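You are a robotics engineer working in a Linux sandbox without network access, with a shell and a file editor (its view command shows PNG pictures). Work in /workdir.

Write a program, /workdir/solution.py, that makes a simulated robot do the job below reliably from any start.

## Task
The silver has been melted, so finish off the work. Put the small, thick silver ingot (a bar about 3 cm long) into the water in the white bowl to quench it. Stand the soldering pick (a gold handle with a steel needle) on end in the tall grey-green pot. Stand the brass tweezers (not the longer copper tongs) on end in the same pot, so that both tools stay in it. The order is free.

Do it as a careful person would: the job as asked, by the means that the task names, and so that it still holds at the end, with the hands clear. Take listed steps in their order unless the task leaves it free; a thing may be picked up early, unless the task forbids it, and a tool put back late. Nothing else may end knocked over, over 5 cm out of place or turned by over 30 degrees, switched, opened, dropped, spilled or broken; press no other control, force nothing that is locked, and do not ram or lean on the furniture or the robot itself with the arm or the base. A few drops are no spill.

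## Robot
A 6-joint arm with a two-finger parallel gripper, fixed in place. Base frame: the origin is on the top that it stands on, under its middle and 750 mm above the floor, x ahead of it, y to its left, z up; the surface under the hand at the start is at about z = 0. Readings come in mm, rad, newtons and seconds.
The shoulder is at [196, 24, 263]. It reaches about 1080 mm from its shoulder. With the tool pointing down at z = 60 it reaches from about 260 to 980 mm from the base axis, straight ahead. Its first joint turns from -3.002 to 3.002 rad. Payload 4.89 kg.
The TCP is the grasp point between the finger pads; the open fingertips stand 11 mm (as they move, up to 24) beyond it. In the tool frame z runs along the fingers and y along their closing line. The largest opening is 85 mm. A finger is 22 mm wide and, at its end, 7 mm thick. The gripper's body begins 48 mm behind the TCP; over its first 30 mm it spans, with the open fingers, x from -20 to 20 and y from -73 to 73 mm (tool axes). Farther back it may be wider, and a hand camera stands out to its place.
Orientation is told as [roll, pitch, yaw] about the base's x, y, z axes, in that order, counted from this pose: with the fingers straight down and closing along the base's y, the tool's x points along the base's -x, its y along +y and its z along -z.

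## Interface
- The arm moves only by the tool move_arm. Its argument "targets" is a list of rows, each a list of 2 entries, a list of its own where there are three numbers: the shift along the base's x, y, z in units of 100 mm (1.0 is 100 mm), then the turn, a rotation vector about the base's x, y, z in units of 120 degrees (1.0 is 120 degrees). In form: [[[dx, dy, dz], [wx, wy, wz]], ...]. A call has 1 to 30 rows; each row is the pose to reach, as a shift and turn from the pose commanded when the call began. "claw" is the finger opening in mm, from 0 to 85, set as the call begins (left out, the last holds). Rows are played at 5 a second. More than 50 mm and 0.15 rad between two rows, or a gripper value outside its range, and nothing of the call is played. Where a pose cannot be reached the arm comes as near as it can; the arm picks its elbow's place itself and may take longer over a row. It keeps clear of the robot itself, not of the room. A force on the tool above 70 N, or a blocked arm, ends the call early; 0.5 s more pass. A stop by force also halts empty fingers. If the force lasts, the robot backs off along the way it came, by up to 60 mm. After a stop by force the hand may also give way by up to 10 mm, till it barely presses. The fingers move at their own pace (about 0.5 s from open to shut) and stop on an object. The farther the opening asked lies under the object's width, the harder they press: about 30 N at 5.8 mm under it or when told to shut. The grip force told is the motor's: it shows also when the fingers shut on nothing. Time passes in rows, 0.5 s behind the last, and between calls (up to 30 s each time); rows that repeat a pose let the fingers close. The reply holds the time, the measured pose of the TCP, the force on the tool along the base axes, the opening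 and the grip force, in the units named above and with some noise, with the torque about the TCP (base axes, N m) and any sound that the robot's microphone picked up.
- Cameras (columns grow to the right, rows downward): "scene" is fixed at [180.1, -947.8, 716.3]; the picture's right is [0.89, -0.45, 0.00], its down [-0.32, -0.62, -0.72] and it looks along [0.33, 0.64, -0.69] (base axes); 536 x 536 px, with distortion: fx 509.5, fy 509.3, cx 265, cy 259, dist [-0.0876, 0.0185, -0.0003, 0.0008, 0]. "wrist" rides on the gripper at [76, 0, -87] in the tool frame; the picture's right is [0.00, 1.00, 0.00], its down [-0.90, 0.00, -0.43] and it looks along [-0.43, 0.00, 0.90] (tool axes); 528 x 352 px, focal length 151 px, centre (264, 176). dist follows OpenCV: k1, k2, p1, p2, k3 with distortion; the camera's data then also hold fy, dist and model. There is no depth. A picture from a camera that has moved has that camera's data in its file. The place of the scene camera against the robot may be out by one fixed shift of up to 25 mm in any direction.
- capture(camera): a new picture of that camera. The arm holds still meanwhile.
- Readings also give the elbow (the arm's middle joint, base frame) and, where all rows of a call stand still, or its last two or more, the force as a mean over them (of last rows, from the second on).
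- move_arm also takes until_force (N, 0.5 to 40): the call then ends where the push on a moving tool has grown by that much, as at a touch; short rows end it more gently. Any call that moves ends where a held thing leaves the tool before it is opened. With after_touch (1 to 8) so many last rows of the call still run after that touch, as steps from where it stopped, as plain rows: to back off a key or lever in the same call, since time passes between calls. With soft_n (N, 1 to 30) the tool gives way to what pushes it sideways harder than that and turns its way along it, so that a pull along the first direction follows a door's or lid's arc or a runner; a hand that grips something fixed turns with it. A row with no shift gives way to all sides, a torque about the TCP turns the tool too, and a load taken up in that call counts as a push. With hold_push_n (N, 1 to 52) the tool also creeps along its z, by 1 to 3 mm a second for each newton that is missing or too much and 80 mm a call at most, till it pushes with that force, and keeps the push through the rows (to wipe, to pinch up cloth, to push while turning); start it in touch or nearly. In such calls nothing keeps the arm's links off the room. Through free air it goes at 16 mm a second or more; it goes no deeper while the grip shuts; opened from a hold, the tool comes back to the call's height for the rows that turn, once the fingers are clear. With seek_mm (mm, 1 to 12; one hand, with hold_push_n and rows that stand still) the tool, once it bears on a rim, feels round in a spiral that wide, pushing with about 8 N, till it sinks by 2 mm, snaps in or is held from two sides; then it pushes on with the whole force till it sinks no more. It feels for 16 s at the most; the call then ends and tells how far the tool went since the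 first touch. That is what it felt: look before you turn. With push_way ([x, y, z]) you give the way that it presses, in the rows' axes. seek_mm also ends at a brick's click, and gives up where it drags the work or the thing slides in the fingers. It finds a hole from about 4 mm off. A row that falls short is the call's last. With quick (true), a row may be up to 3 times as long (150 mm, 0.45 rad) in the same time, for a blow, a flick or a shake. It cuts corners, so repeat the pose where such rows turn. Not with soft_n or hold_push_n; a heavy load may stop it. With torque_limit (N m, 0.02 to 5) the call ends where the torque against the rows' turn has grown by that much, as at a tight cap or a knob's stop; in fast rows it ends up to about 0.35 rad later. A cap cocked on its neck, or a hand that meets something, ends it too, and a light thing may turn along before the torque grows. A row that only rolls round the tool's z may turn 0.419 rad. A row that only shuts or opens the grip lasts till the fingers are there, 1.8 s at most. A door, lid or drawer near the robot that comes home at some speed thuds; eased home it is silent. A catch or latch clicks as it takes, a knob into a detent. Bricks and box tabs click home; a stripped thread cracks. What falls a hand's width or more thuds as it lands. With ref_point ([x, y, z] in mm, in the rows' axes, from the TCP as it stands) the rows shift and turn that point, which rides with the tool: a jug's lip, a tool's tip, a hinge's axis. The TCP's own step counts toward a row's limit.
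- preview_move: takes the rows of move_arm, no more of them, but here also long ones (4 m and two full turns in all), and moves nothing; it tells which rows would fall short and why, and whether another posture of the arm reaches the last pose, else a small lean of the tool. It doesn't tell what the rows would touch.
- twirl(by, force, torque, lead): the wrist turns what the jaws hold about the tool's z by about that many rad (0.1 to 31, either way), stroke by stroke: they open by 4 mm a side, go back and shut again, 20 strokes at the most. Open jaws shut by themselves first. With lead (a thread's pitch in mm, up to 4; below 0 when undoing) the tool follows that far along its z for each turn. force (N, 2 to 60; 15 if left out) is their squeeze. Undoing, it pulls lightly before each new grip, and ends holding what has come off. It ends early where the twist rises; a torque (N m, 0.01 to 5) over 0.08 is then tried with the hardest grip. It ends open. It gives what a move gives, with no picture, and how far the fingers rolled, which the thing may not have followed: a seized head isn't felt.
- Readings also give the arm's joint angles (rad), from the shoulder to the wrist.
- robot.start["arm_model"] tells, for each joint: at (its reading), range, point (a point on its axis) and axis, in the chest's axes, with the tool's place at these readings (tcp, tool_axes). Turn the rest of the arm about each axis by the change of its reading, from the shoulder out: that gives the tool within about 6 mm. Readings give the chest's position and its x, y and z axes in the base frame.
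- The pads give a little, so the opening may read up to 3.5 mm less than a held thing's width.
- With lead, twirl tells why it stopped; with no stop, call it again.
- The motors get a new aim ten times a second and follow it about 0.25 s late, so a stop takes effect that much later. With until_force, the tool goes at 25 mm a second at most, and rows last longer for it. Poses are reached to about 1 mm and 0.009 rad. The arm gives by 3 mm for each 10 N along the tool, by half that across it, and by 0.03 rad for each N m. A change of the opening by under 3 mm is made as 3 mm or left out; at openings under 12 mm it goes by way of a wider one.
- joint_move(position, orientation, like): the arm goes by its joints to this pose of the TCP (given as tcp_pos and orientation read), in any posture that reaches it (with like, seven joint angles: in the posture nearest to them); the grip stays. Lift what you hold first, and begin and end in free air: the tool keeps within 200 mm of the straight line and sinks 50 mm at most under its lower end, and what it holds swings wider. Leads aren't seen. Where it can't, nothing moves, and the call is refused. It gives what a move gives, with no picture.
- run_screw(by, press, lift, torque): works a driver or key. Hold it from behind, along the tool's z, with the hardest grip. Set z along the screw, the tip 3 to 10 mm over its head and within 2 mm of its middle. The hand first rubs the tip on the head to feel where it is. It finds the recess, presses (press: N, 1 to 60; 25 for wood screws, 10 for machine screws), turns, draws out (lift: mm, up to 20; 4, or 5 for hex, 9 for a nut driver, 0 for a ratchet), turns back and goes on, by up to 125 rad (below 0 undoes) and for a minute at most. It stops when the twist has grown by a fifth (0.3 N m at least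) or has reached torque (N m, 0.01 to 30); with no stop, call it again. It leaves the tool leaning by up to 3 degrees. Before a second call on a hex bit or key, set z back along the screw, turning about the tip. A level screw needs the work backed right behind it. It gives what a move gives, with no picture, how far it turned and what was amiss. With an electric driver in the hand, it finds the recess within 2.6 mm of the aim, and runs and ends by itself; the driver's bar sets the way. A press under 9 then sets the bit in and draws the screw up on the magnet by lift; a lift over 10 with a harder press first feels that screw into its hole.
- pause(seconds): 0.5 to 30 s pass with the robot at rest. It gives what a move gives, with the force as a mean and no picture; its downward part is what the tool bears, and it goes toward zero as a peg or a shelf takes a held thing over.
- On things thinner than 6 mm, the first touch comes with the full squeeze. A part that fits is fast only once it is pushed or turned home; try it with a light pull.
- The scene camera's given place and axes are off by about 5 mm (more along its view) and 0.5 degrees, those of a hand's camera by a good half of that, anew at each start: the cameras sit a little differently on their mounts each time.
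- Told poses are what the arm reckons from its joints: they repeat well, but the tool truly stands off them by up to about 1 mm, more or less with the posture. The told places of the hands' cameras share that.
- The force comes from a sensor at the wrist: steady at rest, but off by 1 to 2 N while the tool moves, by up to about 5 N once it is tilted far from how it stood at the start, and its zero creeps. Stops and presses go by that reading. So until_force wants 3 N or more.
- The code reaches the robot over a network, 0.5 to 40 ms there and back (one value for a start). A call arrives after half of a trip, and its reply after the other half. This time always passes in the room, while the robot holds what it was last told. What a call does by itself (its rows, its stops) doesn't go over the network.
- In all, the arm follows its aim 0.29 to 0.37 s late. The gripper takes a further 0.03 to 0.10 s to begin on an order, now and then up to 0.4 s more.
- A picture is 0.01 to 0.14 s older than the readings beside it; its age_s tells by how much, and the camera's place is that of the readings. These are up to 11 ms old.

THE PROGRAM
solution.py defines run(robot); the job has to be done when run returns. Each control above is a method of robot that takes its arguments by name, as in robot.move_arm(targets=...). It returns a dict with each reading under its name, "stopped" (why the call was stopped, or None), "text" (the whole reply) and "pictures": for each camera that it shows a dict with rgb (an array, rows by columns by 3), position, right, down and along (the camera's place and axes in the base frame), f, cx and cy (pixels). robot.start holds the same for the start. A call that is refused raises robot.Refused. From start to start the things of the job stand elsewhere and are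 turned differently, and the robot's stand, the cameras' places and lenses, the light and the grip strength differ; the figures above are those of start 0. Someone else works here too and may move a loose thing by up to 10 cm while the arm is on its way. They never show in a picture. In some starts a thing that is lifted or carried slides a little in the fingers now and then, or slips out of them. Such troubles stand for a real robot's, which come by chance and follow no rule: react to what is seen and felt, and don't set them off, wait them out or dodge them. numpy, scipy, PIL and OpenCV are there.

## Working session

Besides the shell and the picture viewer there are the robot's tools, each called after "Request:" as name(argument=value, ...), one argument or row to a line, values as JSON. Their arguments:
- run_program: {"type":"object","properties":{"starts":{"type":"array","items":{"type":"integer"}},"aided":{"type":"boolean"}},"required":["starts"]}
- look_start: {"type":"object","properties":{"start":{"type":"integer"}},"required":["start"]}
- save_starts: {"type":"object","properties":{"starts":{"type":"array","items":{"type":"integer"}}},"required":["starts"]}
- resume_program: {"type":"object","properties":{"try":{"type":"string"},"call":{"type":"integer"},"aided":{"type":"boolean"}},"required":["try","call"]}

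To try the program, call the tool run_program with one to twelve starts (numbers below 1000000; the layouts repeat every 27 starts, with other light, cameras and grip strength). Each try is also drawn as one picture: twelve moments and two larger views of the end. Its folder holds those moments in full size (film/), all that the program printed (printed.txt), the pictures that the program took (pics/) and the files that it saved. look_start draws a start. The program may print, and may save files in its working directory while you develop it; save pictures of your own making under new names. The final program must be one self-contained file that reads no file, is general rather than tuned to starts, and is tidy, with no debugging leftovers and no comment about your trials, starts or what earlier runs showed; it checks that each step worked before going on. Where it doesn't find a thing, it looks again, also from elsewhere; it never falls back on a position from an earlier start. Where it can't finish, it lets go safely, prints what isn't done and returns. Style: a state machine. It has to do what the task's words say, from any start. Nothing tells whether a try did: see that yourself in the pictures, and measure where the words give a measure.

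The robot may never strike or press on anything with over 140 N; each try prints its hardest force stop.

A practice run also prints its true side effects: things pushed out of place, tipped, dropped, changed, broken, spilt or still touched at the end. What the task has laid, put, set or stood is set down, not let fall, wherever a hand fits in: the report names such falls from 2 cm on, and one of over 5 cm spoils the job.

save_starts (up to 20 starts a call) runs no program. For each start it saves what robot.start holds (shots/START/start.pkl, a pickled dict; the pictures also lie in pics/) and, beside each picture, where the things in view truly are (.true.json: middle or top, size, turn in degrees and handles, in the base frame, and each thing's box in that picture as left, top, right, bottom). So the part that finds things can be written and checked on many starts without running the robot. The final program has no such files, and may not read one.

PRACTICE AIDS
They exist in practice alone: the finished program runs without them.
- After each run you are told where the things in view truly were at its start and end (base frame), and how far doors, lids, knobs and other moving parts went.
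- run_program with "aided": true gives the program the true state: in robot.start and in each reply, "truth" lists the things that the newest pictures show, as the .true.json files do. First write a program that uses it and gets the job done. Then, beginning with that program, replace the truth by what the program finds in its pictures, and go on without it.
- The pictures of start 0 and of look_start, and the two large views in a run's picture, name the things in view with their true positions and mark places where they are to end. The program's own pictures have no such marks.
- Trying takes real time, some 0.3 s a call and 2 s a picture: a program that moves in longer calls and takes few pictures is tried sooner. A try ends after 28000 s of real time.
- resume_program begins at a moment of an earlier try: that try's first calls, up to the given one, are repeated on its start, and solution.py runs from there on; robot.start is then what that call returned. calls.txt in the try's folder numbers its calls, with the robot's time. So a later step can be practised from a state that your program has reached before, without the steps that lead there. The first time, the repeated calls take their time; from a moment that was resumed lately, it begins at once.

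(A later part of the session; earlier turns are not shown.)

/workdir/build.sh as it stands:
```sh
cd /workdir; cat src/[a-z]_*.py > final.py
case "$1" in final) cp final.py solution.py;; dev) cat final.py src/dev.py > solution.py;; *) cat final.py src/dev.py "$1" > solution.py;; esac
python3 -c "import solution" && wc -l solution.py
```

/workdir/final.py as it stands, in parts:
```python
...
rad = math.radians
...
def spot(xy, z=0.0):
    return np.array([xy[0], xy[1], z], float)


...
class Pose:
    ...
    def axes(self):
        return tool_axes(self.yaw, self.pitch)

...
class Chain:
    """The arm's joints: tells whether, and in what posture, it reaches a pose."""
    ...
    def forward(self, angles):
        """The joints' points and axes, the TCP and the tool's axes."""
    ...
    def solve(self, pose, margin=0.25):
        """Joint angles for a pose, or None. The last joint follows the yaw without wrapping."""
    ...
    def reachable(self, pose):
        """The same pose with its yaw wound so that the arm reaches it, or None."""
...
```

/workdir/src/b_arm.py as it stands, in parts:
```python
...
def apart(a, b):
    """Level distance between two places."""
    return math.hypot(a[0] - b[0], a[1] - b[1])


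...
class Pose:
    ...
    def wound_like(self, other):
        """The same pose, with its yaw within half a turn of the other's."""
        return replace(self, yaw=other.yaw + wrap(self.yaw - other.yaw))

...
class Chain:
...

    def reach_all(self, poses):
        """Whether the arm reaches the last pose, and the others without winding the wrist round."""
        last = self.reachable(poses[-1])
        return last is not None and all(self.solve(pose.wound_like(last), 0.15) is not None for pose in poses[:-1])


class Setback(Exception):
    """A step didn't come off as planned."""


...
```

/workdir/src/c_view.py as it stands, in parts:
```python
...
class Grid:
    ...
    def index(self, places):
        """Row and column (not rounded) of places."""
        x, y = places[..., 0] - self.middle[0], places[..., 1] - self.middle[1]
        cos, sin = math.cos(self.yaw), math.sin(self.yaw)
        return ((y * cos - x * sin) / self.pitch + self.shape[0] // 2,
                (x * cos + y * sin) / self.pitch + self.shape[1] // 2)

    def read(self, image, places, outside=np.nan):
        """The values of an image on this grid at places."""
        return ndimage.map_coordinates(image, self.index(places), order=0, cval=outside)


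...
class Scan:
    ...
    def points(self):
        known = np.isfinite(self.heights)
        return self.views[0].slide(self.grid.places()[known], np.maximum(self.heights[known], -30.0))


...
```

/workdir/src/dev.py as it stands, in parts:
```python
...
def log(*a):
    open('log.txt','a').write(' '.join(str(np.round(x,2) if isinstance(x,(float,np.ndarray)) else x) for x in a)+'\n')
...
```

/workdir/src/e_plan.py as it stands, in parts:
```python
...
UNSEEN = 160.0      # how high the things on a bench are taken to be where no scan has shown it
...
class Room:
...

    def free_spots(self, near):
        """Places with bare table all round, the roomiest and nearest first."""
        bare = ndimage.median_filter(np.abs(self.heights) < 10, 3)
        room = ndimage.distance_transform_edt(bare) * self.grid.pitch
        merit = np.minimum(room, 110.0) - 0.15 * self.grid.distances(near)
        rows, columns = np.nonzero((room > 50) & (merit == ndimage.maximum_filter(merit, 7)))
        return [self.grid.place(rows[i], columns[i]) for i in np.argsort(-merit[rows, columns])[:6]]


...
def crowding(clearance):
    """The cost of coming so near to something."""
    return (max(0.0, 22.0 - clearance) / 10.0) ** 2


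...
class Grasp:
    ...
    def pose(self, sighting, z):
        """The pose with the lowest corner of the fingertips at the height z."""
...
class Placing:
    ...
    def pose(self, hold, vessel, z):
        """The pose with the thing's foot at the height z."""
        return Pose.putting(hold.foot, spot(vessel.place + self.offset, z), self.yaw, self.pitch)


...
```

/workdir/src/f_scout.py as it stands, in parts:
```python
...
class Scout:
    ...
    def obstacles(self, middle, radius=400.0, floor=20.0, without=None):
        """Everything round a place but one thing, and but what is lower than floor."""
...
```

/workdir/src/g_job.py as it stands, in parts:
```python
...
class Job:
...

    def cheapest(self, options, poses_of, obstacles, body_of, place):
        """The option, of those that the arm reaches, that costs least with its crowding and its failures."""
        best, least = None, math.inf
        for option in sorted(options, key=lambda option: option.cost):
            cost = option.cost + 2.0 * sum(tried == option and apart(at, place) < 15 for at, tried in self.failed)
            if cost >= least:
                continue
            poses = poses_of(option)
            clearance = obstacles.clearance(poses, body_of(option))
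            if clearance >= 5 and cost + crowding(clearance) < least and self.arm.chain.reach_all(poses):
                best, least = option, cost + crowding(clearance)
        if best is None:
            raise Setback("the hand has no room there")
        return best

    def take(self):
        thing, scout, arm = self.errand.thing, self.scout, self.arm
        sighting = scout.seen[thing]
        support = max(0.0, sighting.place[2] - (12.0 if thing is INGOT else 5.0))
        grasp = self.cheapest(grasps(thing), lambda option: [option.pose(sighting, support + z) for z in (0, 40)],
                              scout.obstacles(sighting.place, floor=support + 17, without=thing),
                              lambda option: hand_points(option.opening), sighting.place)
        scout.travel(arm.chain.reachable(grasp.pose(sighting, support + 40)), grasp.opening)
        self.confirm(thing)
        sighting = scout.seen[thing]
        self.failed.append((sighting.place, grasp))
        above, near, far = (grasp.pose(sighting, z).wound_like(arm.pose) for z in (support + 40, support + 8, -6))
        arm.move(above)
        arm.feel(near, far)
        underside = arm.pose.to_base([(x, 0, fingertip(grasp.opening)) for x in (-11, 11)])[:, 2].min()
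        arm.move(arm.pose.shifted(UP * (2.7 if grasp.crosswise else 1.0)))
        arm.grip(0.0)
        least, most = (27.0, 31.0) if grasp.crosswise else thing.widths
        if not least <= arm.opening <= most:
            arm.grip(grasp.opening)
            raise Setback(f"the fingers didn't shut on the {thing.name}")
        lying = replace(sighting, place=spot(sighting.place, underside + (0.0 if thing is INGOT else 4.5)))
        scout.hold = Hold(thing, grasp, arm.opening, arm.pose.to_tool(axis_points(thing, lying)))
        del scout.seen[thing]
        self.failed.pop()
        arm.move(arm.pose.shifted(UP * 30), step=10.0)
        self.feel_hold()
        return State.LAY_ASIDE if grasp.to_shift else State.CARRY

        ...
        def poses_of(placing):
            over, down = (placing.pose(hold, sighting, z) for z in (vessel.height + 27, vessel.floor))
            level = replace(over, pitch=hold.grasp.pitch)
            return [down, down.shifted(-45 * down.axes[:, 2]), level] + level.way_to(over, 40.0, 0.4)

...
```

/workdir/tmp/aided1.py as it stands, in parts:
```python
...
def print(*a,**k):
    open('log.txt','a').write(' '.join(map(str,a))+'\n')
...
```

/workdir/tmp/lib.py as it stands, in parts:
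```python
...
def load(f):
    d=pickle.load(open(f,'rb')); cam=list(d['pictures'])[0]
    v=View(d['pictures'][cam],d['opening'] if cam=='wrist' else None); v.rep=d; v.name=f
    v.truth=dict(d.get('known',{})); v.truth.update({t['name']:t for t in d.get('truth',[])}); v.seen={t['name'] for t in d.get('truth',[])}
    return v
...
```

Request:
run_program(
  starts=[0],
  aided=true,
)

```text
start 0: the program ran to its end; ended at 216 s after 142 calls; force stops 0; side effects: none; picture: runs/010_start0/film.png
truly, at the start (base frame, mm): silver ingot middle [530.0, -640.0, 26.0], turned 0.0 degrees; quench bowl middle [682.0, -551.0, 23.0], turned -72.0 degrees; soldering pick middle [373.0, -516.0, 4.0], turned 133.0 degrees; brush pot middle [548.0, -465.0, 43.0], turned -98.0 degrees; brass tweezers middle [329.0, -510.0, 5.0], turned 136.0 degrees; third hand jaw middle [211.0, -370.0, 76.0], turned to -0.0 degrees (shut 0.0, open 10.0); third hand arm middle [249.0, -360.0, 69.0], turned to 0.0 degrees (shut -25.0, open 50.0); third hand swivel middle [279.0, -340.0, 68.0], turned to 0.0 degrees (shut -80.0, open 80.0); third hand stand middle [278.0, -340.0, 31.0], turned 0.0 degrees; brass tweezers arm middle [323.0, -511.0, 5.0], turned to -0.0 degrees (shut 0.0, open 4.0); steel heat shield middle [305.0, -239.0, 35.0], turned 0.0 degrees; silver star plate middle [374.0, -464.0, 0.0], turned 0.0 degrees; lilac case lid middle [453.0, -222.0, 72.0], turned to -0.0 degrees (shut 0.0, open 105.0); soldering block middle [94.0, -542.0, 36.0], turned 21.0 degrees; silver star plate middle [406.0, -486.0, 0.0], turned 0.0 degrees; short silver offcut middle [322.0, -556.0, 0.0], turned 0.0 degrees
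truly, at the end (base frame, mm): quench bowl middle [682.0, -551.0, 23.0], turned -72.0 degrees; soldering pick middle [566.0, -466.0, 80.0], turned -26.0 degrees; brush pot middle [548.0, -465.0, 43.0], turned -98.0 degrees; brass tweezers middle [559.0, -473.0, 67.0], turned 124.0 degrees; torch igniter button middle [625.0, -365.0, 147.0], slid to -0.0 (shut 0.0, open 5.0); torch gas knob middle [650.0, -365.0, 125.0], turned to 0.0 degrees (shut 0.0, open 120.0); brass tweezers arm middle [554.0, -474.0, 63.0], turned to -0.0 degrees (shut 0.0, open 4.0); butane blowtorch middle [609.0, -365.0, 72.0], turned 0.0 degrees; silver star plate middle [435.0, -480.0, 0.0], turned 0.0 degrees; narrow silver ring middle [730.0, -435.0, 7.0], turned 0.0 degrees; wide silver ring middle [730.0, -390.0, 10.0], turned 0.0 degrees; lilac case lid middle [453.0, -222.0, 72.0], turned to -0.0 degrees (shut 0.0, open 105.0); silver star plate middle [406.0, -486.0, 0.0], turned 0.0 degrees; blackened silver ring middle [762.0, -440.0, 8.0], turned 0.0 degrees; silver star plate middle [374.0, -464.0, 0.0], turned 0.0 degrees; charcoal block middle [530.0, -640.0, 10.0], turned 0.0 degrees
truly, parts that move: third hand jaw turns from 0 (shut) to 10 (open) degrees: -0 at the start, -0 to -0 on the way, -0 at the end; third hand arm turns from -25 (shut) to 50 (open) degrees: 0 at the start, 0 to 0 on the way, 0 at the end; third hand swivel turns from -80 (shut) to 80 (open) degrees: 0 at the start, 0 to 0 on the way, 0 at the end; brass tweezers arm turns from 0 (shut) to 4 (open) degrees: -0 at the start, -0 to -0 on the way, -0 at the end; lilac case lid turns from 0 (shut) to 105 (open) degrees: -0 at the start, -0 to -0 on the way, -0 at the end; torch igniter button slides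 from 0 (shut) to 5 (open) mm: -0 at the start, -0 to -0 on the way, -0 at the end; torch gas knob turns from 0 (shut) to 120 (open) degrees: 0 at the start, 0 to 0 on the way, 0 at the end; fourth silver bezel strip bend turns from 0 (shut) to 80 (open) degrees: 0 at the start, 0 to 0 on the way, 0 at the end
```

```bash
cd /workdir; cut -c1-200 runs/010_start0/log.txt | head -90
```

```text
SURVEY silver ingot call 0 t 0.0 pic 0
   mount [ 0.71  3.8   1.95  0.11 -0.14 -0.15] middle [ 547.52 -508.85    0.  ]
FIND_VESSEL silver ingot call 19 t 29.6 pic 9
   found white bowl [ 681.31 -551.76   46.  ] 0.76 err al 0.5 ac -0.9 z 23
FIND_THING silver ingot call 26 t 38.6 pic 12
   found silver ingot [ 530.92 -640.44   28.51] 0.9 err al 0.9 ac -0.4 z 3 turn -1.8
TAKE silver ingot call 34 t 47.7 pic 15
   plan {'along': 0.0, 'turn': 0, 'pitch': 0, 'opening': 24.0, 'cost': 0.0}  clear 30
   confirm True [ 531.66 -639.06   28.51] 0.86 err al 1.7 ac 0.9 z 3 turn 0.0
   stop 41 61.5 stopped in row 5: the force on the tool changed by as much as was aske [] [532.1, -639.5, 44.6] F [0.0, -0.4, 0.3] op 24.0
   grip 0.0 -> 14.1 29.7 [ 532.2 -639.4   45.7]
CARRY silver ingot call 44 t 65.5 pic 16
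   plan {'yaw': 0, 'pitch': 0, 'offset': [-0.0, -0.0, -0.0], 'cost': 0.0}  clear 26
   inhand [ 2. -1. -5.] tilt 1 exp 179 op 14.1
   confirm True [ 680.81 -549.26   46.  ] 0.78 err al -2.0 ac -0.6 z 23
SET_DOWN silver ingot call 48 t 69.7 pic 17
   stop 51 75.8 stopped in row 6: the force on the tool changed by as much as was aske [] [681.6, -550.5, 30.9] F [-0.4, -0.1, 0.3] op 14.1
   foot at [ 681.11 -550.16    6.21]
   grip 25.1 -> 25.3 0.0 [ 681.6 -550.8   31.7]
CHECK silver ingot call 54 t 79.7 pic 17
   moved silver ingot [679.0, -553.0, 78.0] -> [679.0, -550.0, 11.0] 1.0 0
FIND_VESSEL brass tweezers call 62 t 87.2 pic 20
   found grey-green pot [ 547.81 -464.26   85.  ] 0.79 err al -0.7 ac -0.3 z 42
FIND_THING brass tweezers call 70 t 94.8 pic 23
   found brass tweezers [ 327.89 -509.08    5.  ] 0.77 err al 1.4 ac 0.1 z 0 turn -0.8
TAKE brass tweezers call 78 t 107.5 pic 26
   plan {'along': -47.0, 'turn': 180, 'pitch': 35, 'opening': 20.0, 'cost': 0.0}  clear 30
   confirm True [ 331.36 -510.56    5.  ] 0.75 err al -2.1 ac -1.2 z 0 turn -0.1
   stop 85 121.9 stopped in row 6: the force on the tool changed by as much as was aske [] [368.5, -546.6, 26.6] F [-1.2, -0.4, -0.3] op 20.5
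   grip 0.0 -> 2.4 24.0 [ 368.4 -546.8   27.5]
CARRY brass tweezers call 88 t 125.9 pic 27
   plan {'yaw': -44, 'pitch': -43, 'offset': [1.3, 9.9, 0.0], 'cost': 0.0}  clear 20
   inhand [2. 2. 1.] tilt 78 exp 78 op 2.4
   confirm True [ 550.31 -467.26   85.  ] 0.73 err al 1.9 ac 2.6 z 42
SET_DOWN brass tweezers call 92 t 132.8 pic 28
   stop 95 141.1 stopped in row 12: the force on the tool changed by as much as was ask [] [553.5, -459.5, 126.7] F [0.2, -0.2, 1.2] op 2.4
   foot at [ 551.3  -457.41    5.86]
   grip 20.0 -> 20.0 0.0 [ 553.5 -459.5  127.7]
CHECK brass tweezers call 98 t 145.0 pic 28
   moved brass tweezers [560.0, -462.0, 176.0] -> [557.0, -468.0, 64.0] 130.0 63
FIND_THING soldering pick call 105 t 151.7 pic 31
   found soldering pick [ 375.63 -517.      4.  ] 0.86 err al -2.5 ac -1.2 z 0 turn -0.3
TAKE soldering pick call 112 t 162.4 pic 34
   plan {'along': 22.0, 'turn': 0, 'pitch': 35, 'opening': 20.0, 'cost': 0.0}  clear 30
   confirm True [ 374.13 -517.43    4.  ] 0.85 err al -1.8 ac 0.2 z 0 turn -0.3
   stop 120 178.4 stopped in row 6: the force on the tool changed by as much as was aske [] [356.5, -496.9, 26.7] F [0.2, -0.2, 1.4] op 20.5
   grip 0.0 -> 7.7 29.2 [ 356.3 -497.3   27.5]
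CARRY soldering pick call 123 t 182.4 pic 35
   plan {'yaw': -363, 'pitch': -43, 'offset': [-5.5, 11.3, 0.0], 'cost': 0.5}  clear 12
   inhand [-2. -1.  0.] tilt 78 exp 78 op 7.7
   confirm True [ 550.31 -466.76   85.  ] 0.68 err al 1.4 ac 2.5 z 42
SET_DOWN soldering pick call 128 t 195.3 pic 36
   stop 131 203.8 stopped in row 13: the force on the tool changed by as much as was ask [] [546.9, -455.5, 115.4] F [1.0, -0.4, 0.4] op 7.7
   foot at [ 545.82 -455.36    3.33]
   grip 20.0 -> 19.6 0.1 [ 546.8 -455.4  116.2]
CHECK soldering pick call 134 t 207.8 pic 36
   moved soldering pick [563.0, -454.0, 194.0] -> [566.0, -466.0, 80.0] -26.0 66
   moved brass tweezers [557.0, -468.0, 64.0] -> [559.0, -473.0, 67.0] 124.0 70
LEAVE soldering pick call 141 t 214.2 pic 39
END [(True, 0), (True, 0), (True, 0)] t 216.1 calls 142 pics 39 cpu 40
```

View /workdir/runs/010_start0/film.png

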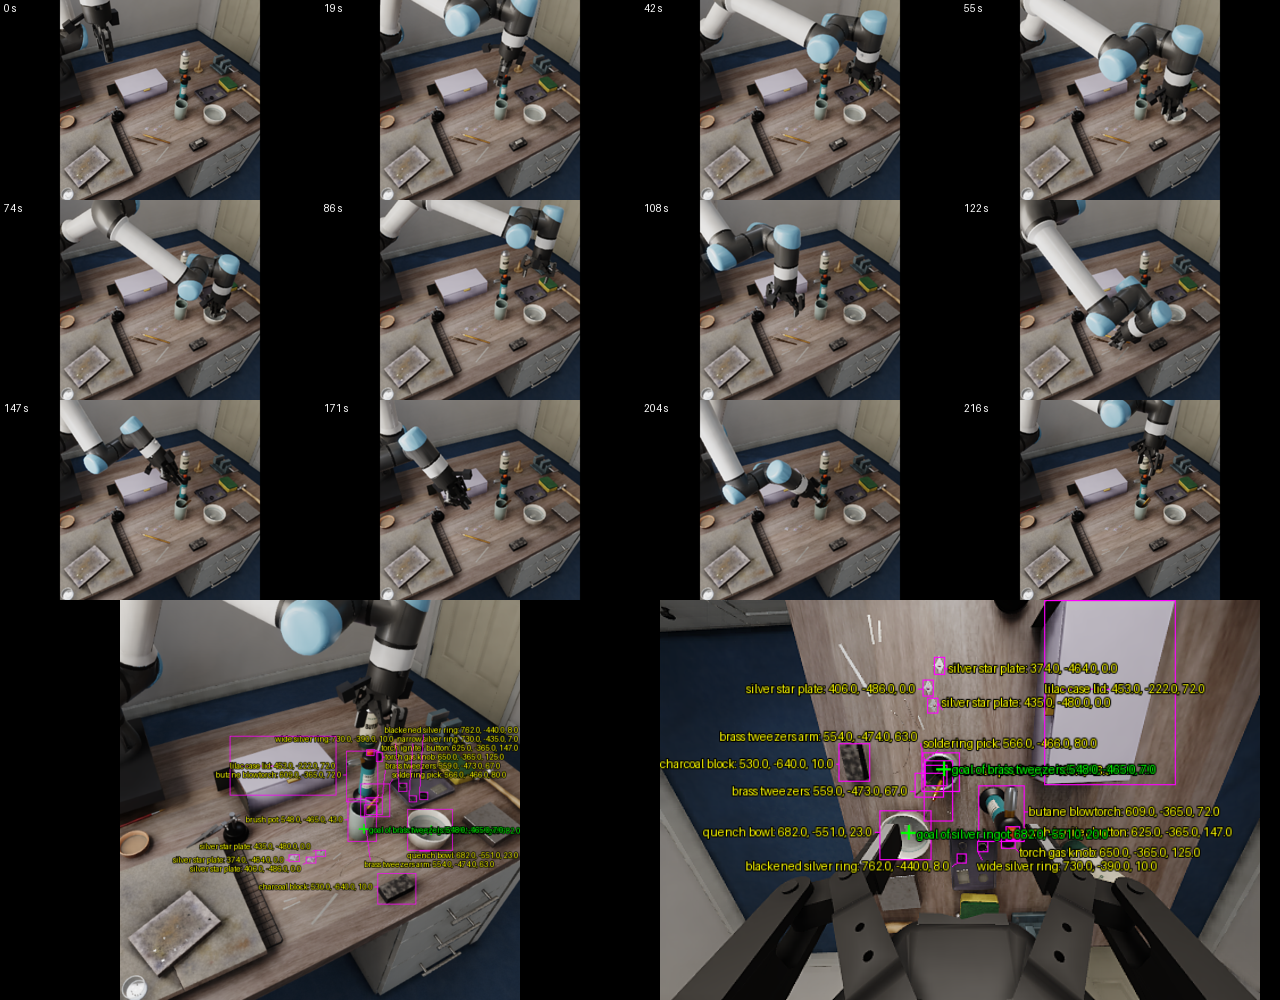

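```bash
cd /workdir; python3 - <<'E'
exec(open('tmp/lib.py').read())
s=pickle.load(open('shots/0/start.pkl','rb')); c=Chain(s); print(c.points.round(),c.axes.round(2),c.tcp,c.low,c.high)
for p in (Pose(spot((368,-546),27),rad(-44),rad(35)),Pose(spot((356,-497),27),rad(133),rad(35)),Pose(spot((546,-455),116),0,rad(-43)),Pose(spot((546,-455),116),rad(140),rad(-43)),Pose(spot((546,-455),116),rad(140),rad(-60))):
    w=c.reachable(p); t0=time.time(); a=c.solve(w); print(time.time()-t0,a.round(2),c.forward(a)[0][2:].round().tolist())
E
```

```text
[[  60.    0.  263.]
 [ 196.   24.  263.]
 [  58.   50.  685.]
 [ 127. -334.  642.]
 [ 252. -311.  642.]
 [ 269. -410.  542.]] [[ 0.    0.    1.  ]
 [ 0.98  0.18  0.  ]
 [ 0.98  0.18  0.  ]
 [-0.98 -0.18  0.  ]
 [-0.18  0.98 -0.  ]
 [-0.   -0.   -1.  ]] [ 269.3 -410.2  399.9] [-2.96706 -1.65806  0.03491 -1.15192 -2.96706 -3.05433] [2.96706 1.95477 2.86234 4.76475 2.96706 3.05433]
0.0012493133544921875 [-1.18  0.95  1.24  1.63  1.8  -0.35] [[198.0, -318.0, 509.0], [318.0, -612.0, 280.0], [436.0, -564.0, 280.0], [426.0, -602.0, 144.0]]
0.005242586135864258 [-1.41  0.78  2.26  3.57  1.25  2.64] [[116.0, -294.0, 565.0], [122.0, -331.0, 175.0], [247.0, -310.0, 175.0], [300.0, -437.0, 143.0]]
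0.004130840301513672 [-1.2   0.64  1.99  2.96  0.88 -1.08] [[159.0, -235.0, 603.0], [228.0, -413.0, 261.0], [347.0, -367.0, 261.0], [449.0, -455.0, 220.0]]Traceback (most recent call last):
  File "<stdin>", line 4, in <module>
  File "src", line 168, in solve
AttributeError: 'NoneType' object has no attribute 'place'
```

```bash
cd /workdir; python3 - <<'E'
s=open('src/b_arm.py').read()
a=s.index('    def reach_all(self'); b=s.index('class Setback')
s=s[:a]+'''    def wrist_points(self, poses):
        """Points along the forearm and the wrist in these poses; None unless the arm reaches them all
        without winding its last joint round."""
        last = self.reachable(poses[-1])
        postures = [None] if last is None else [self.solve(pose.wound_like(last), 0.12) for pose in poses]
        if any(angles is None for angles in postures):
            return None
        joints = np.array([self.forward(angles)[0] for angles in postures])
        return np.linspace(joints[:, 2:4], joints[:, 3:5], 8).reshape(-1, 3)


'''+s[b:]
open('src/b_arm.py','w').write(s)
s=open('src/e_plan.py').read()
s=s.replace('''    def free_spots(self''','''    def least_arm_heights(self):
        """How high the middles of the arm's links, 120 mm thick, have to stay over each cell."""
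        return ndimage.maximum_filter(np.nan_to_num(self.heights, nan=UNSEEN / 2), 29) + 60.0

    def free_spots(self''')
open('src/e_plan.py','w').write(s)
s=open('src/g_job.py').read()
a=s.index('    def cheapest(self'); b=s.index('    def take(self')
s=s[:a]+'''    def cheapest(self, options, poses_of, obstacles, body_of, place):
        """The option, of those that the arm reaches, that costs least with its crowding and its failures."""
        room, best, least = self.scout.room, None, math.inf
        arm_heights = room.least_arm_heights()
        for option in sorted(options, key=lambda option: option.cost):
            cost = option.cost + 2.0 * sum(tried == option and apart(at, place) < 15 for at, tried in self.failed)
            poses = poses_of(option)
            wrist = self.arm.chain.wrist_points(poses) if cost < least else None
            if wrist is None:
                continue
            clearance = min(obstacles.clearance(poses, body_of(option)),
                            np.min(wrist[:, 2] - room.grid.read(arm_heights, wrist)))
            if clearance >= 5 and cost + crowding(clearance) < least:
                best, least = option, cost + crowding(clearance)
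        if best is None:
            raise Setback("the hand has no room there")
        return best

'''+s[b:]
open('src/g_job.py','w').write(s)
E
cat > tmp/sum.sh <<'E'
for d in "$@"; do echo "== $d"; grep -v "^   stop.*as much as was\|^FIND\|^TAKE\|^CARRY\|^SET_DOWN\|^CHECK\|^LEAVE\|^SURVEY\|grip [1-9]\|mount" $d/log.txt | sed 's/   */ /g; s/offset/off/; s/confirm/cf/; s/silver //; s/soldering //; s/brass //; s/grey-green //; s/white //' | tr -d "'" | cut -c1-170; done
E
bash build.sh dev
```

```text
1376 solution.py
```

Request:
run_program(
  starts=[14,17,25,26],
  aided=true,
)

```text
start 14: the program crashed; ended at 166 s after 112 calls; force stops 0; side effects: none; picture: runs/011_start14/film.png
truly, at the start (base frame, mm): silver ingot middle [530.0, -640.0, 26.0], turned 0.0 degrees; quench bowl middle [566.0, -520.0, 23.0], turned -31.0 degrees; soldering pick middle [373.0, -516.0, 4.0], turned 133.0 degrees; brush pot middle [374.0, -407.0, 43.0], turned 93.0 degrees; brass tweezers middle [329.0, -510.0, 5.0], turned 136.0 degrees; steel stake middle [-35.0, -612.0, 55.0], turned 0.0 degrees; clear pot middle [7.0, -618.0, 39.0], turned 0.0 degrees; soldering block middle [94.0, -542.0, 36.0], turned 21.0 degrees; soldering board middle [85.0, -499.0, 22.0], turned 0.0 degrees; wire rack middle [73.0, -507.0, 7.0], turned 0.0 degrees; pickle pot lid middle [-315.0, -540.0, 125.0], turned 0.0 degrees; copper tongs middle [-189.0, -555.0, 6.0], turned 90.0 degrees; copper tongs arm middle [-204.0, -549.0, 6.0], turned to -0.0 degrees (shut 0.0, open 9.0)
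truly, at the end (base frame, mm): quench bowl middle [566.0, -520.0, 23.0], turned -31.0 degrees; soldering pick middle [373.0, -516.0, 4.0], turned 133.0 degrees; brush pot middle [374.0, -407.0, 43.0], turned 93.0 degrees; brass tweezers middle [391.0, -410.0, 70.0], turned 133.0 degrees; brass tweezers arm middle [388.0, -413.0, 66.0], turned to -0.0 degrees (shut 0.0, open 4.0); silver star plate middle [406.0, -486.0, 0.0], turned 0.0 degrees; fourth silver bezel strip bend middle [409.0, -592.0, 2.0], turned to 0.0 degrees (shut 0.0, open 80.0); silver star plate middle [374.0, -464.0, 0.0], turned 0.0 degrees; silver star plate middle [435.0, -480.0, 0.0], turned 0.0 degrees; third silver bezel strip bend middle [396.0, -598.0, 1.0], turned to 0.0 degrees (shut 0.0, open 80.0); short silver offcut middle [322.0, -556.0, 0.0], turned 0.0 degrees; second silver bezel strip bend middle [380.0, -605.0, 0.0], turned to 0.0 degrees (shut 0.0, open 80.0); long silver offcut middle [319.0, -570.0, 0.0], turned 0.0 degrees; thin silver offcut middle [464.0, -503.0, 0.0], turned 0.0 degrees; first silver bezel strip bend middle [364.0, -614.0, 0.0], turned to 0.0 degrees (shut 0.0, open 80.0); silver bezel strip middle [346.0, -622.0, 1.0], turned 0.0 degrees
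truly, parts that move: copper tongs arm turns from 0 (shut) to 9 (open) degrees: -0 at the start, -0 to -0 on the way, -0 at the end; torch igniter button slides from 0 (shut) to 5 (open) mm: -0 at the start, -0 to -0 on the way, -0 at the end; torch gas knob turns from 0 (shut) to 120 (open) degrees: 0 at the start, 0 to 0 on the way, 0 at the end; lilac case lid turns from 0 (shut) to 105 (open) degrees: -0 at the start, -0 to -0 on the way, -0 at the end; third hand swivel turns from -80 (shut) to 80 (open) degrees: 0 at the start, 0 to 0 on the way, 0 at the end; third hand arm turns from -25 (shut) to 50 (open) degrees: 0 at the start, 0 to 0 on the way, 0 at the end; fourth silver bezel strip bend turns from 0 (shut) to 80 (open) degrees: 0 at the start, 0 to 0 on the way, 0 at the end; third silver bezel strip bend turns from 0 (shut) to 80 (open) degrees: 0 at the start, 0 to 0 on the way, 0 at the end
Traceback (most recent call last):
  File "solution.py", line 1374, in run
    try: job.run()
         ~~~~~~~^^
  File "solution.py", line 1119, in run
    state = steps[state]()
  File "solution.py", line 1353, in g
    r=f(*a,**k)
  File "solution.py", line 1199, in take
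    grasp = self.cheapest(grasps(thing), lambda option: [option.pose(sighting, support + z) for z in (0, 40)],
  File "solution.py", line 1354, in g
    if after: after(r,*a,**k)
              ~~~~~^^^^^^^^^^
  File "solution.py", line 1368, in chosen
    d={k:(round(math.degrees(v)) if k in('yaw','turn','pitch') else np.round(v,1).tolist()) for k,v in vars(r).items() if k!='sighting' and v is not False}
                                                                    ~~~~~~~~^^^^^
numpy._core._exceptions._UFuncOutputCastingError: Cannot cast ufunc 'multiply' output from dtype('float64') to dtype('bool') with casting rule 'same_kind'

start 17: the program ran to its end; ended at 225 s after 142 calls; force stops 0; side effects: none; picture: runs/011_start17/film.png
truly, at the start (base frame, mm): silver ingot middle [430.0, -640.0, 26.0], turned 0.0 degrees; quench bowl middle [556.0, -580.0, 23.0], turned -58.0 degrees; soldering pick middle [273.0, -516.0, 4.0], turned 133.0 degrees; brush pot middle [325.0, -388.0, 43.0], turned -20.0 degrees; brass tweezers middle [229.0, -510.0, 5.0], turned 136.0 degrees; butane can middle [650.0, -180.0, 83.0], turned 0.0 degrees; torch igniter button middle [525.0, -365.0, 147.0], slid to -0.0 (shut 0.0, open 5.0); torch gas knob middle [550.0, -365.0, 125.0], turned to 0.0 degrees (shut 0.0, open 120.0); lilac case lid middle [353.0, -222.0, 72.0], turned to -0.0 degrees (shut 0.0, open 105.0); butane blowtorch middle [509.0, -365.0, 72.0], turned 0.0 degrees; ring cone middle [750.0, -200.0, 39.0], turned 0.0 degrees; lilac case middle [353.0, -222.0, 34.0], turned 0.0 degrees; wide silver ring middle [630.0, -390.0, 10.0], turned 0.0 degrees
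truly, at the end (base frame, mm): quench bowl middle [556.0, -580.0, 23.0], turned -58.0 degrees; soldering pick middle [345.0, -385.0, 84.0], turned -22.0 degrees; brush pot middle [325.0, -388.0, 43.0], turned -20.0 degrees; brass tweezers middle [332.0, -389.0, 64.0], turned 173.0 degrees; brass tweezers arm middle [330.0, -393.0, 60.0], turned to -0.0 degrees (shut 0.0, open 4.0); lilac case lid middle [353.0, -222.0, 72.0], turned to -0.0 degrees (shut 0.0, open 105.0); third hand swivel middle [179.0, -340.0, 68.0], turned to 0.0 degrees (shut -80.0, open 80.0); third hand arm middle [149.0, -360.0, 69.0], turned to 0.0 degrees (shut -25.0, open 50.0); lilac case middle [353.0, -222.0, 34.0], turned 0.0 degrees; steel heat shield middle [205.0, -239.0, 35.0], turned 0.0 degrees; third hand jaw middle [111.0, -370.0, 76.0], turned to -0.0 degrees (shut 0.0, open 10.0); third hand stand middle [178.0, -340.0, 31.0], turned 0.0 degrees; butane blowtorch middle [509.0, -365.0, 72.0], turned 0.0 degrees; silver star plate middle [274.0, -464.0, 0.0], turned 0.0 degrees; silver star plate middle [335.0, -480.0, 0.0], turned 0.0 degrees; silver star plate middle [306.0, -486.0, 0.0], turned 0.0 degrees
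truly, parts that move: torch igniter button slides from 0 (shut) to 5 (open) mm: -0 at the start, -0 to -0 on the way, -0 at the end; torch gas knob turns from 0 (shut) to 120 (open) degrees: 0 at the start, 0 to 0 on the way, 0 at the end; lilac case lid turns from 0 (shut) to 105 (open) degrees: -0 at the start, -0 to -0 on the way, -0 at the end; fourth silver bezel strip bend turns from 0 (shut) to 80 (open) degrees: 0 at the start, 0 to 0 on the way, 0 at the end; third silver bezel strip bend turns from 0 (shut) to 80 (open) degrees: 0 at the start, 0 to 0 on the way, 0 at the end; second silver bezel strip bend turns from 0 (shut) to 80 (open) degrees: 0 at the start, 0 to 0 on the way, 0 at the end; brass tweezers arm turns from 0 (shut) to 4 (open) degrees: -0 at the start, -0 to -0 on the way, -0 at the end; third hand swivel turns from -80 (shut) to 80 (open) degrees: 0 at the start, 0 to 0 on the way, 0 at the end

start 25: the program crashed; ended at 51 s after 34 calls; force stops 0; side effects: none; picture: runs/011_start25/film.png
truly, at the start (base frame, mm): silver ingot middle [480.0, -640.0, 26.0], turned 0.0 degrees; quench bowl middle [652.0, -565.0, 23.0], turned -45.0 degrees; soldering pick middle [323.0, -516.0, 4.0], turned 133.0 degrees; brush pot middle [389.0, -349.0, 43.0], turned 86.0 degrees; brass tweezers middle [279.0, -510.0, 5.0], turned 136.0 degrees; lilac case lid middle [403.0, -222.0, 72.0], turned to -0.0 degrees (shut 0.0, open 105.0); torch igniter button middle [575.0, -365.0, 147.0], slid to -0.0 (shut 0.0, open 5.0); lilac case middle [403.0, -222.0, 34.0], turned 0.0 degrees; torch gas knob middle [600.0, -365.0, 125.0], turned to 0.0 degrees (shut 0.0, open 120.0); steel heat shield middle [255.0, -239.0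, 35.0], turned 0.0 degrees; butane blowtorch middle [559.0, -365.0, 72.0], turned 0.0 degrees; butane can middle [700.0, -180.0, 83.0], turned 0.0 degrees; third hand swivel middle [229.0, -340.0, 68.0], turned to 0.0 degrees (shut -80.0, open 80.0); third hand arm middle [199.0, -360.0, 69.0], turned to 0.0 degrees (shut -25.0, open 50.0)
truly, at the end (base frame, mm): silver ingot middle [480.0, -640.0, 26.0], turned 0.0 degrees; quench bowl middle [652.0, -565.0, 23.0], turned -45.0 degrees; soldering pick middle [323.0, -516.0, 4.0], turned 133.0 degrees; brush pot middle [389.0, -349.0, 43.0], turned 86.0 degrees; brass tweezers middle [279.0, -510.0, 5.0], turned 136.0 degrees; charcoal block middle [480.0, -640.0, 10.0], turned 0.0 degrees; fourth silver bezel strip bend middle [359.0, -592.0, 2.0], turned to 0.0 degrees (shut 0.0, open 80.0); third silver bezel strip bend middle [346.0, -598.0, 1.0], turned to 0.0 degrees (shut 0.0, open 80.0); second silver bezel strip bend middle [330.0, -605.0, 0.0], turned to 0.0 degrees (shut 0.0, open 80.0); first silver bezel strip bend middle [314.0, -614.0, 0.0], turned to 0.0 degrees (shut 0.0, open 80.0); silver bezel strip middle [296.0, -622.0, 1.0], turned 0.0 degrees; silver star plate middle [385.0, -480.0, 0.0], turned 0.0 degrees; silver star plate middle [356.0, -486.0, 0.0], turned 0.0 degrees; long silver offcut middle [269.0, -570.0, 0.0], turned 0.0 degrees; short silver offcut middle [272.0, -556.0, 0.0], turned 0.0 degrees; brass tweezers arm middle [273.0, -511.0, 5.0], turned to -0.0 degrees (shut 0.0, open 4.0)
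truly, parts that move: lilac case lid turns from 0 (shut) to 105 (open) degrees: -0 at the start, -0 to -0 on the way, -0 at the end; torch igniter button slides from 0 (shut) to 5 (open) mm: -0 at the start, -0 to -0 on the way, -0 at the end; torch gas knob turns from 0 (shut) to 120 (open) degrees: 0 at the start, 0 to 0 on the way, 0 at the end; third hand swivel turns from -80 (shut) to 80 (open) degrees: 0 at the start, 0 to 0 on the way, 0 at the end; third hand arm turns from -25 (shut) to 50 (open) degrees: 0 at the start, 0 to 0 on the way, 0 at the end; fourth silver bezel strip bend turns from 0 (shut) to 80 (open) degrees: 0 at the start, 0 to 0 on the way, 0 at the end; third silver bezel strip bend turns from 0 (shut) to 80 (open) degrees: 0 at the start, 0 to 0 on the way, 0 at the end; brass tweezers arm turns from 0 (shut) to 4 (open) degrees: -0 at the start, -0 to -0 on the way, -0 at the end
Traceback (most recent call last):
  File "solution.py", line 1374, in run
    try: job.run()
         ~~~~~~~^^
  File "solution.py", line 1119, in run
    state = steps[state]()
  File "solution.py", line 1353, in g
    r=f(*a,**k)
  File "solution.py", line 1199, in take
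    grasp = self.cheapest(grasps(thing), lambda option: [option.pose(sighting, support + z) for z in (0, 40)],
  File "solution.py", line 1354, in g
    if after: after(r,*a,**k)
              ~~~~~^^^^^^^^^^
  File "solution.py", line 1368, in chosen
    d={k:(round(math.degrees(v)) if k in('yaw','turn','pitch') else np.round(v,1).tolist()) for k,v in vars(r).items() if k!='sighting' and v is not False}
                                                                    ~~~~~~~~^^^^^
numpy._core._exceptions._UFuncOutputCastingError: Cannot cast ufunc 'multiply' output from dtype('float64') to dtype('bool') with casting rule 'same_kind'

start 26: the program crashed; ended at 247 s after 168 calls; force stops 0; side effects: none; picture: runs/011_start26/film.png
truly, at the start (base frame, mm): silver ingot middle [480.0, -640.0, 26.0], turned 0.0 degrees; quench bowl middle [631.0, -546.0, 23.0], turned -160.0 degrees; soldering pick middle [323.0, -516.0, 4.0], turned 133.0 degrees; brush pot middle [372.0, -392.0, 43.0], turned 57.0 degrees; brass tweezers middle [279.0, -510.0, 5.0], turned 136.0 degrees; torch igniter button middle [575.0, -365.0, 147.0], slid to -0.0 (shut 0.0, open 5.0); torch gas knob middle [600.0, -365.0, 125.0], turned to 0.0 degrees (shut 0.0, open 120.0); butane blowtorch middle [559.0, -365.0, 72.0], turned 0.0 degrees; lilac case lid middle [403.0, -222.0, 72.0], turned to -0.0 degrees (shut 0.0, open 105.0); lilac case middle [403.0, -222.0, 34.0], turned 0.0 degrees; silver star plate middle [385.0, -480.0, 0.0], turned 0.0 degrees; thin silver offcut middle [414.0, -503.0, 0.0], turned 0.0 degrees; third hand swivel middle [229.0, -340.0, 68.0], turned to 0.0 degrees (shut -80.0, open 80.0); wide silver ring middle [680.0, -390.0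, 10.0], turned 0.0 degrees; butane can middle [700.0, -180.0, 83.0], turned 0.0 degrees; short silver wire middle [399.0, -517.0, 0.0], turned 0.0 degrees
truly, at the end (base frame, mm): silver ingot middle [480.0, -640.0, 26.0], turned 0.0 degrees; quench bowl middle [631.0, -546.0, 23.0], turned -160.0 degrees; soldering pick middle [323.0, -516.0, 4.0], turned 133.0 degrees; brush pot middle [372.0, -392.0, 43.0], turned 57.0 degrees; brass tweezers middle [279.0, -510.0, 5.0], turned 136.0 degrees; vice jaw middle [940.0, -274.0, 53.0], slid to 0.0 (shut 0.0, open 38.0); ring cone middle [800.0, -200.0, 39.0], turned 0.0 degrees; vice crank middle [957.0, -349.0, 47.0], turned to 0.0 degrees (shut 0.0, open 3420.0); butane can middle [700.0, -180.0, 83.0], turned 0.0 degrees; sponge middle [860.0, -400.0, 16.0]; silver disc middle [775.0, -387.0, 5.0], turned 0.0 degrees; silver sheet middle [770.0, -436.0, 5.0], turned 6.0 degrees; felt tray middle [730.0, -410.0, 6.0], turned 0.0 degrees; wide silver ring middle [680.0, -390.0, 10.0], turned 0.0 degrees; torch gas knob middle [600.0, -365.0, 125.0], turned to 0.0 degrees (shut 0.0, open 120.0); blackened silver ring middle [712.0, -440.0, 8.0], turned 0.0 degrees
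truly, parts that move: torch igniter button slides from 0 (shut) to 5 (open) mm: -0 at the start, -0 to -0 on the way, -0 at the end; torch gas knob turns from 0 (shut) to 120 (open) degrees: 0 at the start, 0 to 0 on the way, 0 at the end; lilac case lid turns from 0 (shut) to 105 (open) degrees: -0 at the start, -0 to -0 on the way, -0 at the end; third hand swivel turns from -80 (shut) to 80 (open) degrees: 0 at the start, 0 to 0 on the way, 0 at the end; vice jaw slides from 0 (shut) to 38 (open) mm: 0 at the start, 0 to 0 on the way, 0 at the end; fourth silver bezel strip bend turns from 0 (shut) to 80 (open) degrees: 0 at the start, 0 to 0 on the way, 0 at the end; vice crank turns from 0 (shut) to 3420 (open) degrees: 0 at the start, 0 to 0 on the way, 0 at the end
Traceback (most recent call last):
  File "solution.py", line 1374, in run
    try: job.run()
         ~~~~~~~^^
  File "solution.py", line 1119, in run
    state = steps[state]()
  File "solution.py", line 1353, in g
    r=f(*a,**k)
  File "solution.py", line 1199, in take
    grasp = self.cheapest(grasps(thing), lambda option: [option.pose(sighting, support + z) for z in (0, 40)],
  File "solution.py", line 1354, in g
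    if after: after(r,*a,**k)
              ~~~~~^^^^^^^^^^
  File "solution.py", line 1368, in chosen
    d={k:(round(math.degrees(v)) if k in('yaw','turn','pitch') else np.round(v,1).tolist()) for k,v in vars(r).items() if k!='sighting' and v is not False}
                                                                    ~~~~~~~~^^^^^
numpy._core._exceptions._UFuncOutputCastingError: Cannot cast ufunc 'multiply' output from dtype('float64') to dtype('bool') with casting rule 'same_kind'
```

```bash
cd /workdir; bash tmp/sum.sh runs/011*
```

```text
== runs/011_start14
 found bowl [ 563.59 -520.02 46. ] 0.75 err al -2.1 ac -1.3 z 23
 found ingot [ 528.9 -640.08 28.17] 0.92 err al -1.1 ac -0.1 z 2 turn 178.3
 plan {along: 0.0, turn: 0, pitch: 0, opening: 24.0, cost: 0.0} clear 23
 cf True [ 527.5 -640.04 28.17] 0.84 err al -2.5 ac -0.0 z 2 turn -180.0
 grip 0.0 -> 13.9 24.2 [ 527.9 -639.5 44.8]
 plan {yaw: -180, pitch: 0, off: [0.0, -0.0, -0.0], cost: 0.0} clear 30
 inhand [ 3. 0. -6.] tilt 0 exp -180 op 13.9
 cf True [ 564.09 -520.52 46. ] 0.69 err al -1.4 ac -1.4 z 23
 foot at [ 563.81 -521.03 5.44]
 moved ingot [566.0, -520.0, 79.0] -> [566.0, -520.0, 11.0] 0.0 0
 found pot [ 373.09 -406.52 85. ] 0.8 err al 0.5 ac 0.9 z 42
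 found tweezers [ 322.25 -504.53 5. ] 0.73 err al 8.6 ac 0.8 z 0 turn -1.5
 plan {along: -47.0, turn: 180, pitch: 35, opening: 20.0, cost: 0.0} clear 30
 cf True [ 325.71 -506.05 5. ] 0.72 err al 5.1 ac -0.6 z 0 turn -0.1
 grip 0.0 -> 2.5 19.2 [ 362.9 -541.9 27.1]
 plan {yaw: -44, pitch: -43, off: [1.2, 9.9, 0.0], cost: 0.0} clear 30
 inhand [-5. 1. -1.] tilt 82 exp 78 op 2.5
 cf True [ 374.59 -407.52 85. ] 0.72 err al -0.5 ac -0.6 z 42
 foot at [ 376.48 -398.15 0.8 ]
 moved tweezers [388.0, -408.0, 182.0] -> [391.0, -410.0, 70.0] 133.0 79
 found pick [ 374.65 -515.98 4. ] 0.86 err al -1.1 ac -1.2 z 0 turn -0.3
Traceback (most recent call last):
 File "solution.py", line 1374, in run
 try: job.run()
 ~~~~~~~^^
 File "solution.py", line 1119, in run
 state = steps[state]()
 File "solution.py", line 1353, in g
 r=f(*a,**k)
 File "solution.py", line 1199, in take
 grasp = self.cheapest(grasps(thing), lambda option: [option.pose(sighting, support + z) for z in (0, 40)],
 File "solution.py", line 1354, in g
 if after: after(r,*a,**k)
 ~~~~~^^^^^^^^^^
 File "solution.py", line 1368, in chosen
 d={k:(round(math.degrees(v)) if k in(yaw,turn,pitch) else np.round(v,1).tolist()) for k,v in vars(r).items() if k!=sighting and v is not False}
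 ~~~~~~~~^^^^^
numpy._core._exceptions._UFuncOutputCastingError: Cannot cast ufunc multiply output from dtype(float64) to dtype(bool) with casting rule same_kind

== runs/011_start17
 found bowl [ 553.81 -579.55 46. ] 0.68 err al -1.5 ac -1.6 z 23
 found ingot [ 429.75 -640.19 27.45] 0.87 err al -0.3 ac -0.2 z 1 turn 1.8
 plan {along: 0.0, turn: 180, pitch: 0, opening: 24.0, cost: 0.0} clear 8
 cf True [ 427.65 -640.25 27.45] 0.84 err al -2.4 ac -0.3 z 1 turn -0.0
 grip 0.0 -> 13.9 30.5 [ 427.4 -641.1 44.9]
 plan {yaw: -180, pitch: 0, off: [0.0, 0.0, -0.0], cost: 0.0} clear 27
 inhand [ 2. 1. -6.] tilt 1 exp 0 op 13.9
 cf True [ 552.81 -580.05 46. ] 0.62 err al -1.6 ac -2.7 z 23
 foot at [ 553.4 -580.45 5.25]
 moved ingot [556.0, -581.0, 79.0] -> [556.0, -581.0, 11.0] 0.0 0
 found pot [ 324.31 -387.05 85. ] 0.79 err al -1.0 ac 0.7 z 42
 found tweezers [ 229.54 -511.96 5. ] 0.75 err al -1.7 ac 1.0 z 0 turn -0.8
 plan {along: -47.0, turn: 180, pitch: 35, opening: 20.0, cost: 0.0} clear 30
 cf True [ 233.5 -513.92 5. ] 0.67 err al -6.0 ac -0.3 z 0 turn -1.5
 grip 0.0 -> 2.4 24.9 [ 269.8 -550.6 27.2]
 plan {yaw: 15, pitch: -43, off: [-7.8, 6.2, 0.0], cost: 0.2} clear 23
 inhand [5. 1. 3.] tilt 78 exp 78 op 2.4
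 cf True [ 326.31 -386.05 85. ] 0.67 err al 0.6 ac 2.3 z 42
 foot at [ 318.88 -380.16 9.63]
 moved tweezers [329.0, -377.0, 172.0] -> [333.0, -387.0, 63.0] 176.0 62
 found pick [ 274.38 -516.19 4. ] 0.83 err al -1.1 ac -0.9 z 0 turn -0.3
 plan {along: 22.0, turn: 0, pitch: 35, opening: 20.0, cost: 0.0} clear 30
 cf True [ 273.87 -516.66 4. ] 0.84 err al -1.1 ac -0.2 z 0 turn 0.4
 grip 0.0 -> 7.7 31.1 [ 255.8 -497.5 27.1]
 plan {yaw: -316, pitch: -43, off: [-11.9, 3.8, 0.0], cost: 0.3} clear 10
 inhand [-3. -0. 1.] tilt 83 exp 78 op 7.7
 cf True [ 325.81 -385.05 85. ] 0.66 err al -0.2 ac 3.0 z 42
 foot at [ 314.31 -380.6 4.62]
 moved pick [328.0, -370.0, 195.0] -> [345.0, -385.0, 84.0] -22.0 83
END [(True, 0), (True, 0), (True, 0)] t 224.7 calls 142 pics 39 cpu 47
== runs/011_start25
 found bowl [ 649.66 -565.19 46. ] 0.76 err al -1.5 ac -1.8 z 23
 found ingot [ 478.62 -639.84 28.04] 0.89 err al -1.4 ac 0.2 z 2 turn 178.3
Traceback (most recent call last):
 File "solution.py", line 1374, in run
 try: job.run()
 ~~~~~~~^^
 File "solution.py", line 1119, in run
 state = steps[state]()
 File "solution.py", line 1353, in g
 r=f(*a,**k)
 File "solution.py", line 1199, in take
 grasp = self.cheapest(grasps(thing), lambda option: [option.pose(sighting, support + z) for z in (0, 40)],
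 File "solution.py", line 1354, in g
 if after: after(r,*a,**k)
 ~~~~~^^^^^^^^^^
 File "solution.py", line 1368, in chosen
 d={k:(round(math.degrees(v)) if k in(yaw,turn,pitch) else np.round(v,1).tolist()) for k,v in vars(r).items() if k!=sighting and v is not False}
 ~~~~~~~~^^^^^
numpy._core._exceptions._UFuncOutputCastingError: Cannot cast ufunc multiply output from dtype(float64) to dtype(bool) with casting rule same_kind

== runs/011_start26
 found bowl [ 628.84 -545.95 46. ] 0.72 err al 2.0 ac -0.8 z 23
 found ingot [ 966.52 -212.36 74.47] 0.77 err al 486.5 ac 427.6 z 48 turn -73.3
 plan {along: 0.0, turn: 0, pitch: -15, opening: 24.0, cost: 0.7} clear 30
 cf True [ 966.52 -212.36 74.47] 0.8 err al 486.5 ac 427.6 z 48 turn -83.8
 grip 0.0 -> 0.0 27.2 [ 966.4 -212.3 102.4]
!! SETBACK TAKE the fingers didnt shut on the ingot -> FIND_THING
 found ingot [ 965.42 -211.49 74.9 ] 0.77 err al 485.4 ac 428.5 z 49 turn 103.2
 plan {along: 0.0, turn: 0, pitch: 15, opening: 24.0, cost: 0.7} clear 30
 cf True [ 964.1 -208.93 74.9 ] 0.56 err al 484.1 ac 431.1 z 49 turn 92.7
 grip 0.0 -> 0.0 24.6 [ 963.4 -209.3 102.3]
!! SETBACK TAKE the fingers didnt shut on the ingot -> FIND_THING
!! SETBACK FIND_THING there is no clear way -> FIND_THING
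 found ingot [ 966.76 -211.5 74.53] 0.79 err al 486.8 ac 428.5 z 49 turn 108.5
 plan {along: 0.0, turn: 180, pitch: -15, opening: 24.0, cost: 0.7} clear 30
 cf True [ 966.99 -212.16 74.53] 0.81 err al 487.0 ac 427.8 z 49 turn 98.0
 grip 0.0 -> 0.0 27.4 [ 967. -212. 102.6]
!! SETBACK TAKE the fingers didnt shut on the ingot -> FIND_THING
 found ingot [ 965.13 -211.5 75.45] 0.77 err al 485.1 ac 428.5 z 49 turn 103.2
Traceback (most recent call last):
 File "solution.py", line 1374, in run
 try: job.run()
 ~~~~~~~^^
 File "solution.py", line 1119, in run
 state = steps[state]()
 File "solution.py", line 1353, in g
 r=f(*a,**k)
 File "solution.py", line 1199, in take
 grasp = self.cheapest(grasps(thing), lambda option: [option.pose(sighting, support + z) for z in (0, 40)],
 File "solution.py", line 1354, in g
 if after: after(r,*a,**k)
 ~~~~~^^^^^^^^^^
 File "solution.py", line 1368, in chosen
 d={k:(round(math.degrees(v)) if k in(yaw,turn,pitch) else np.round(v,1).tolist()) for k,v in vars(r).items() if k!=sighting and v is not False}
 ~~~~~~~~^^^^^
numpy._core._exceptions._UFuncOutputCastingError: Cannot cast ufunc multiply output from dtype(float64) to dtype(bool) with casting rule same_kind
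```

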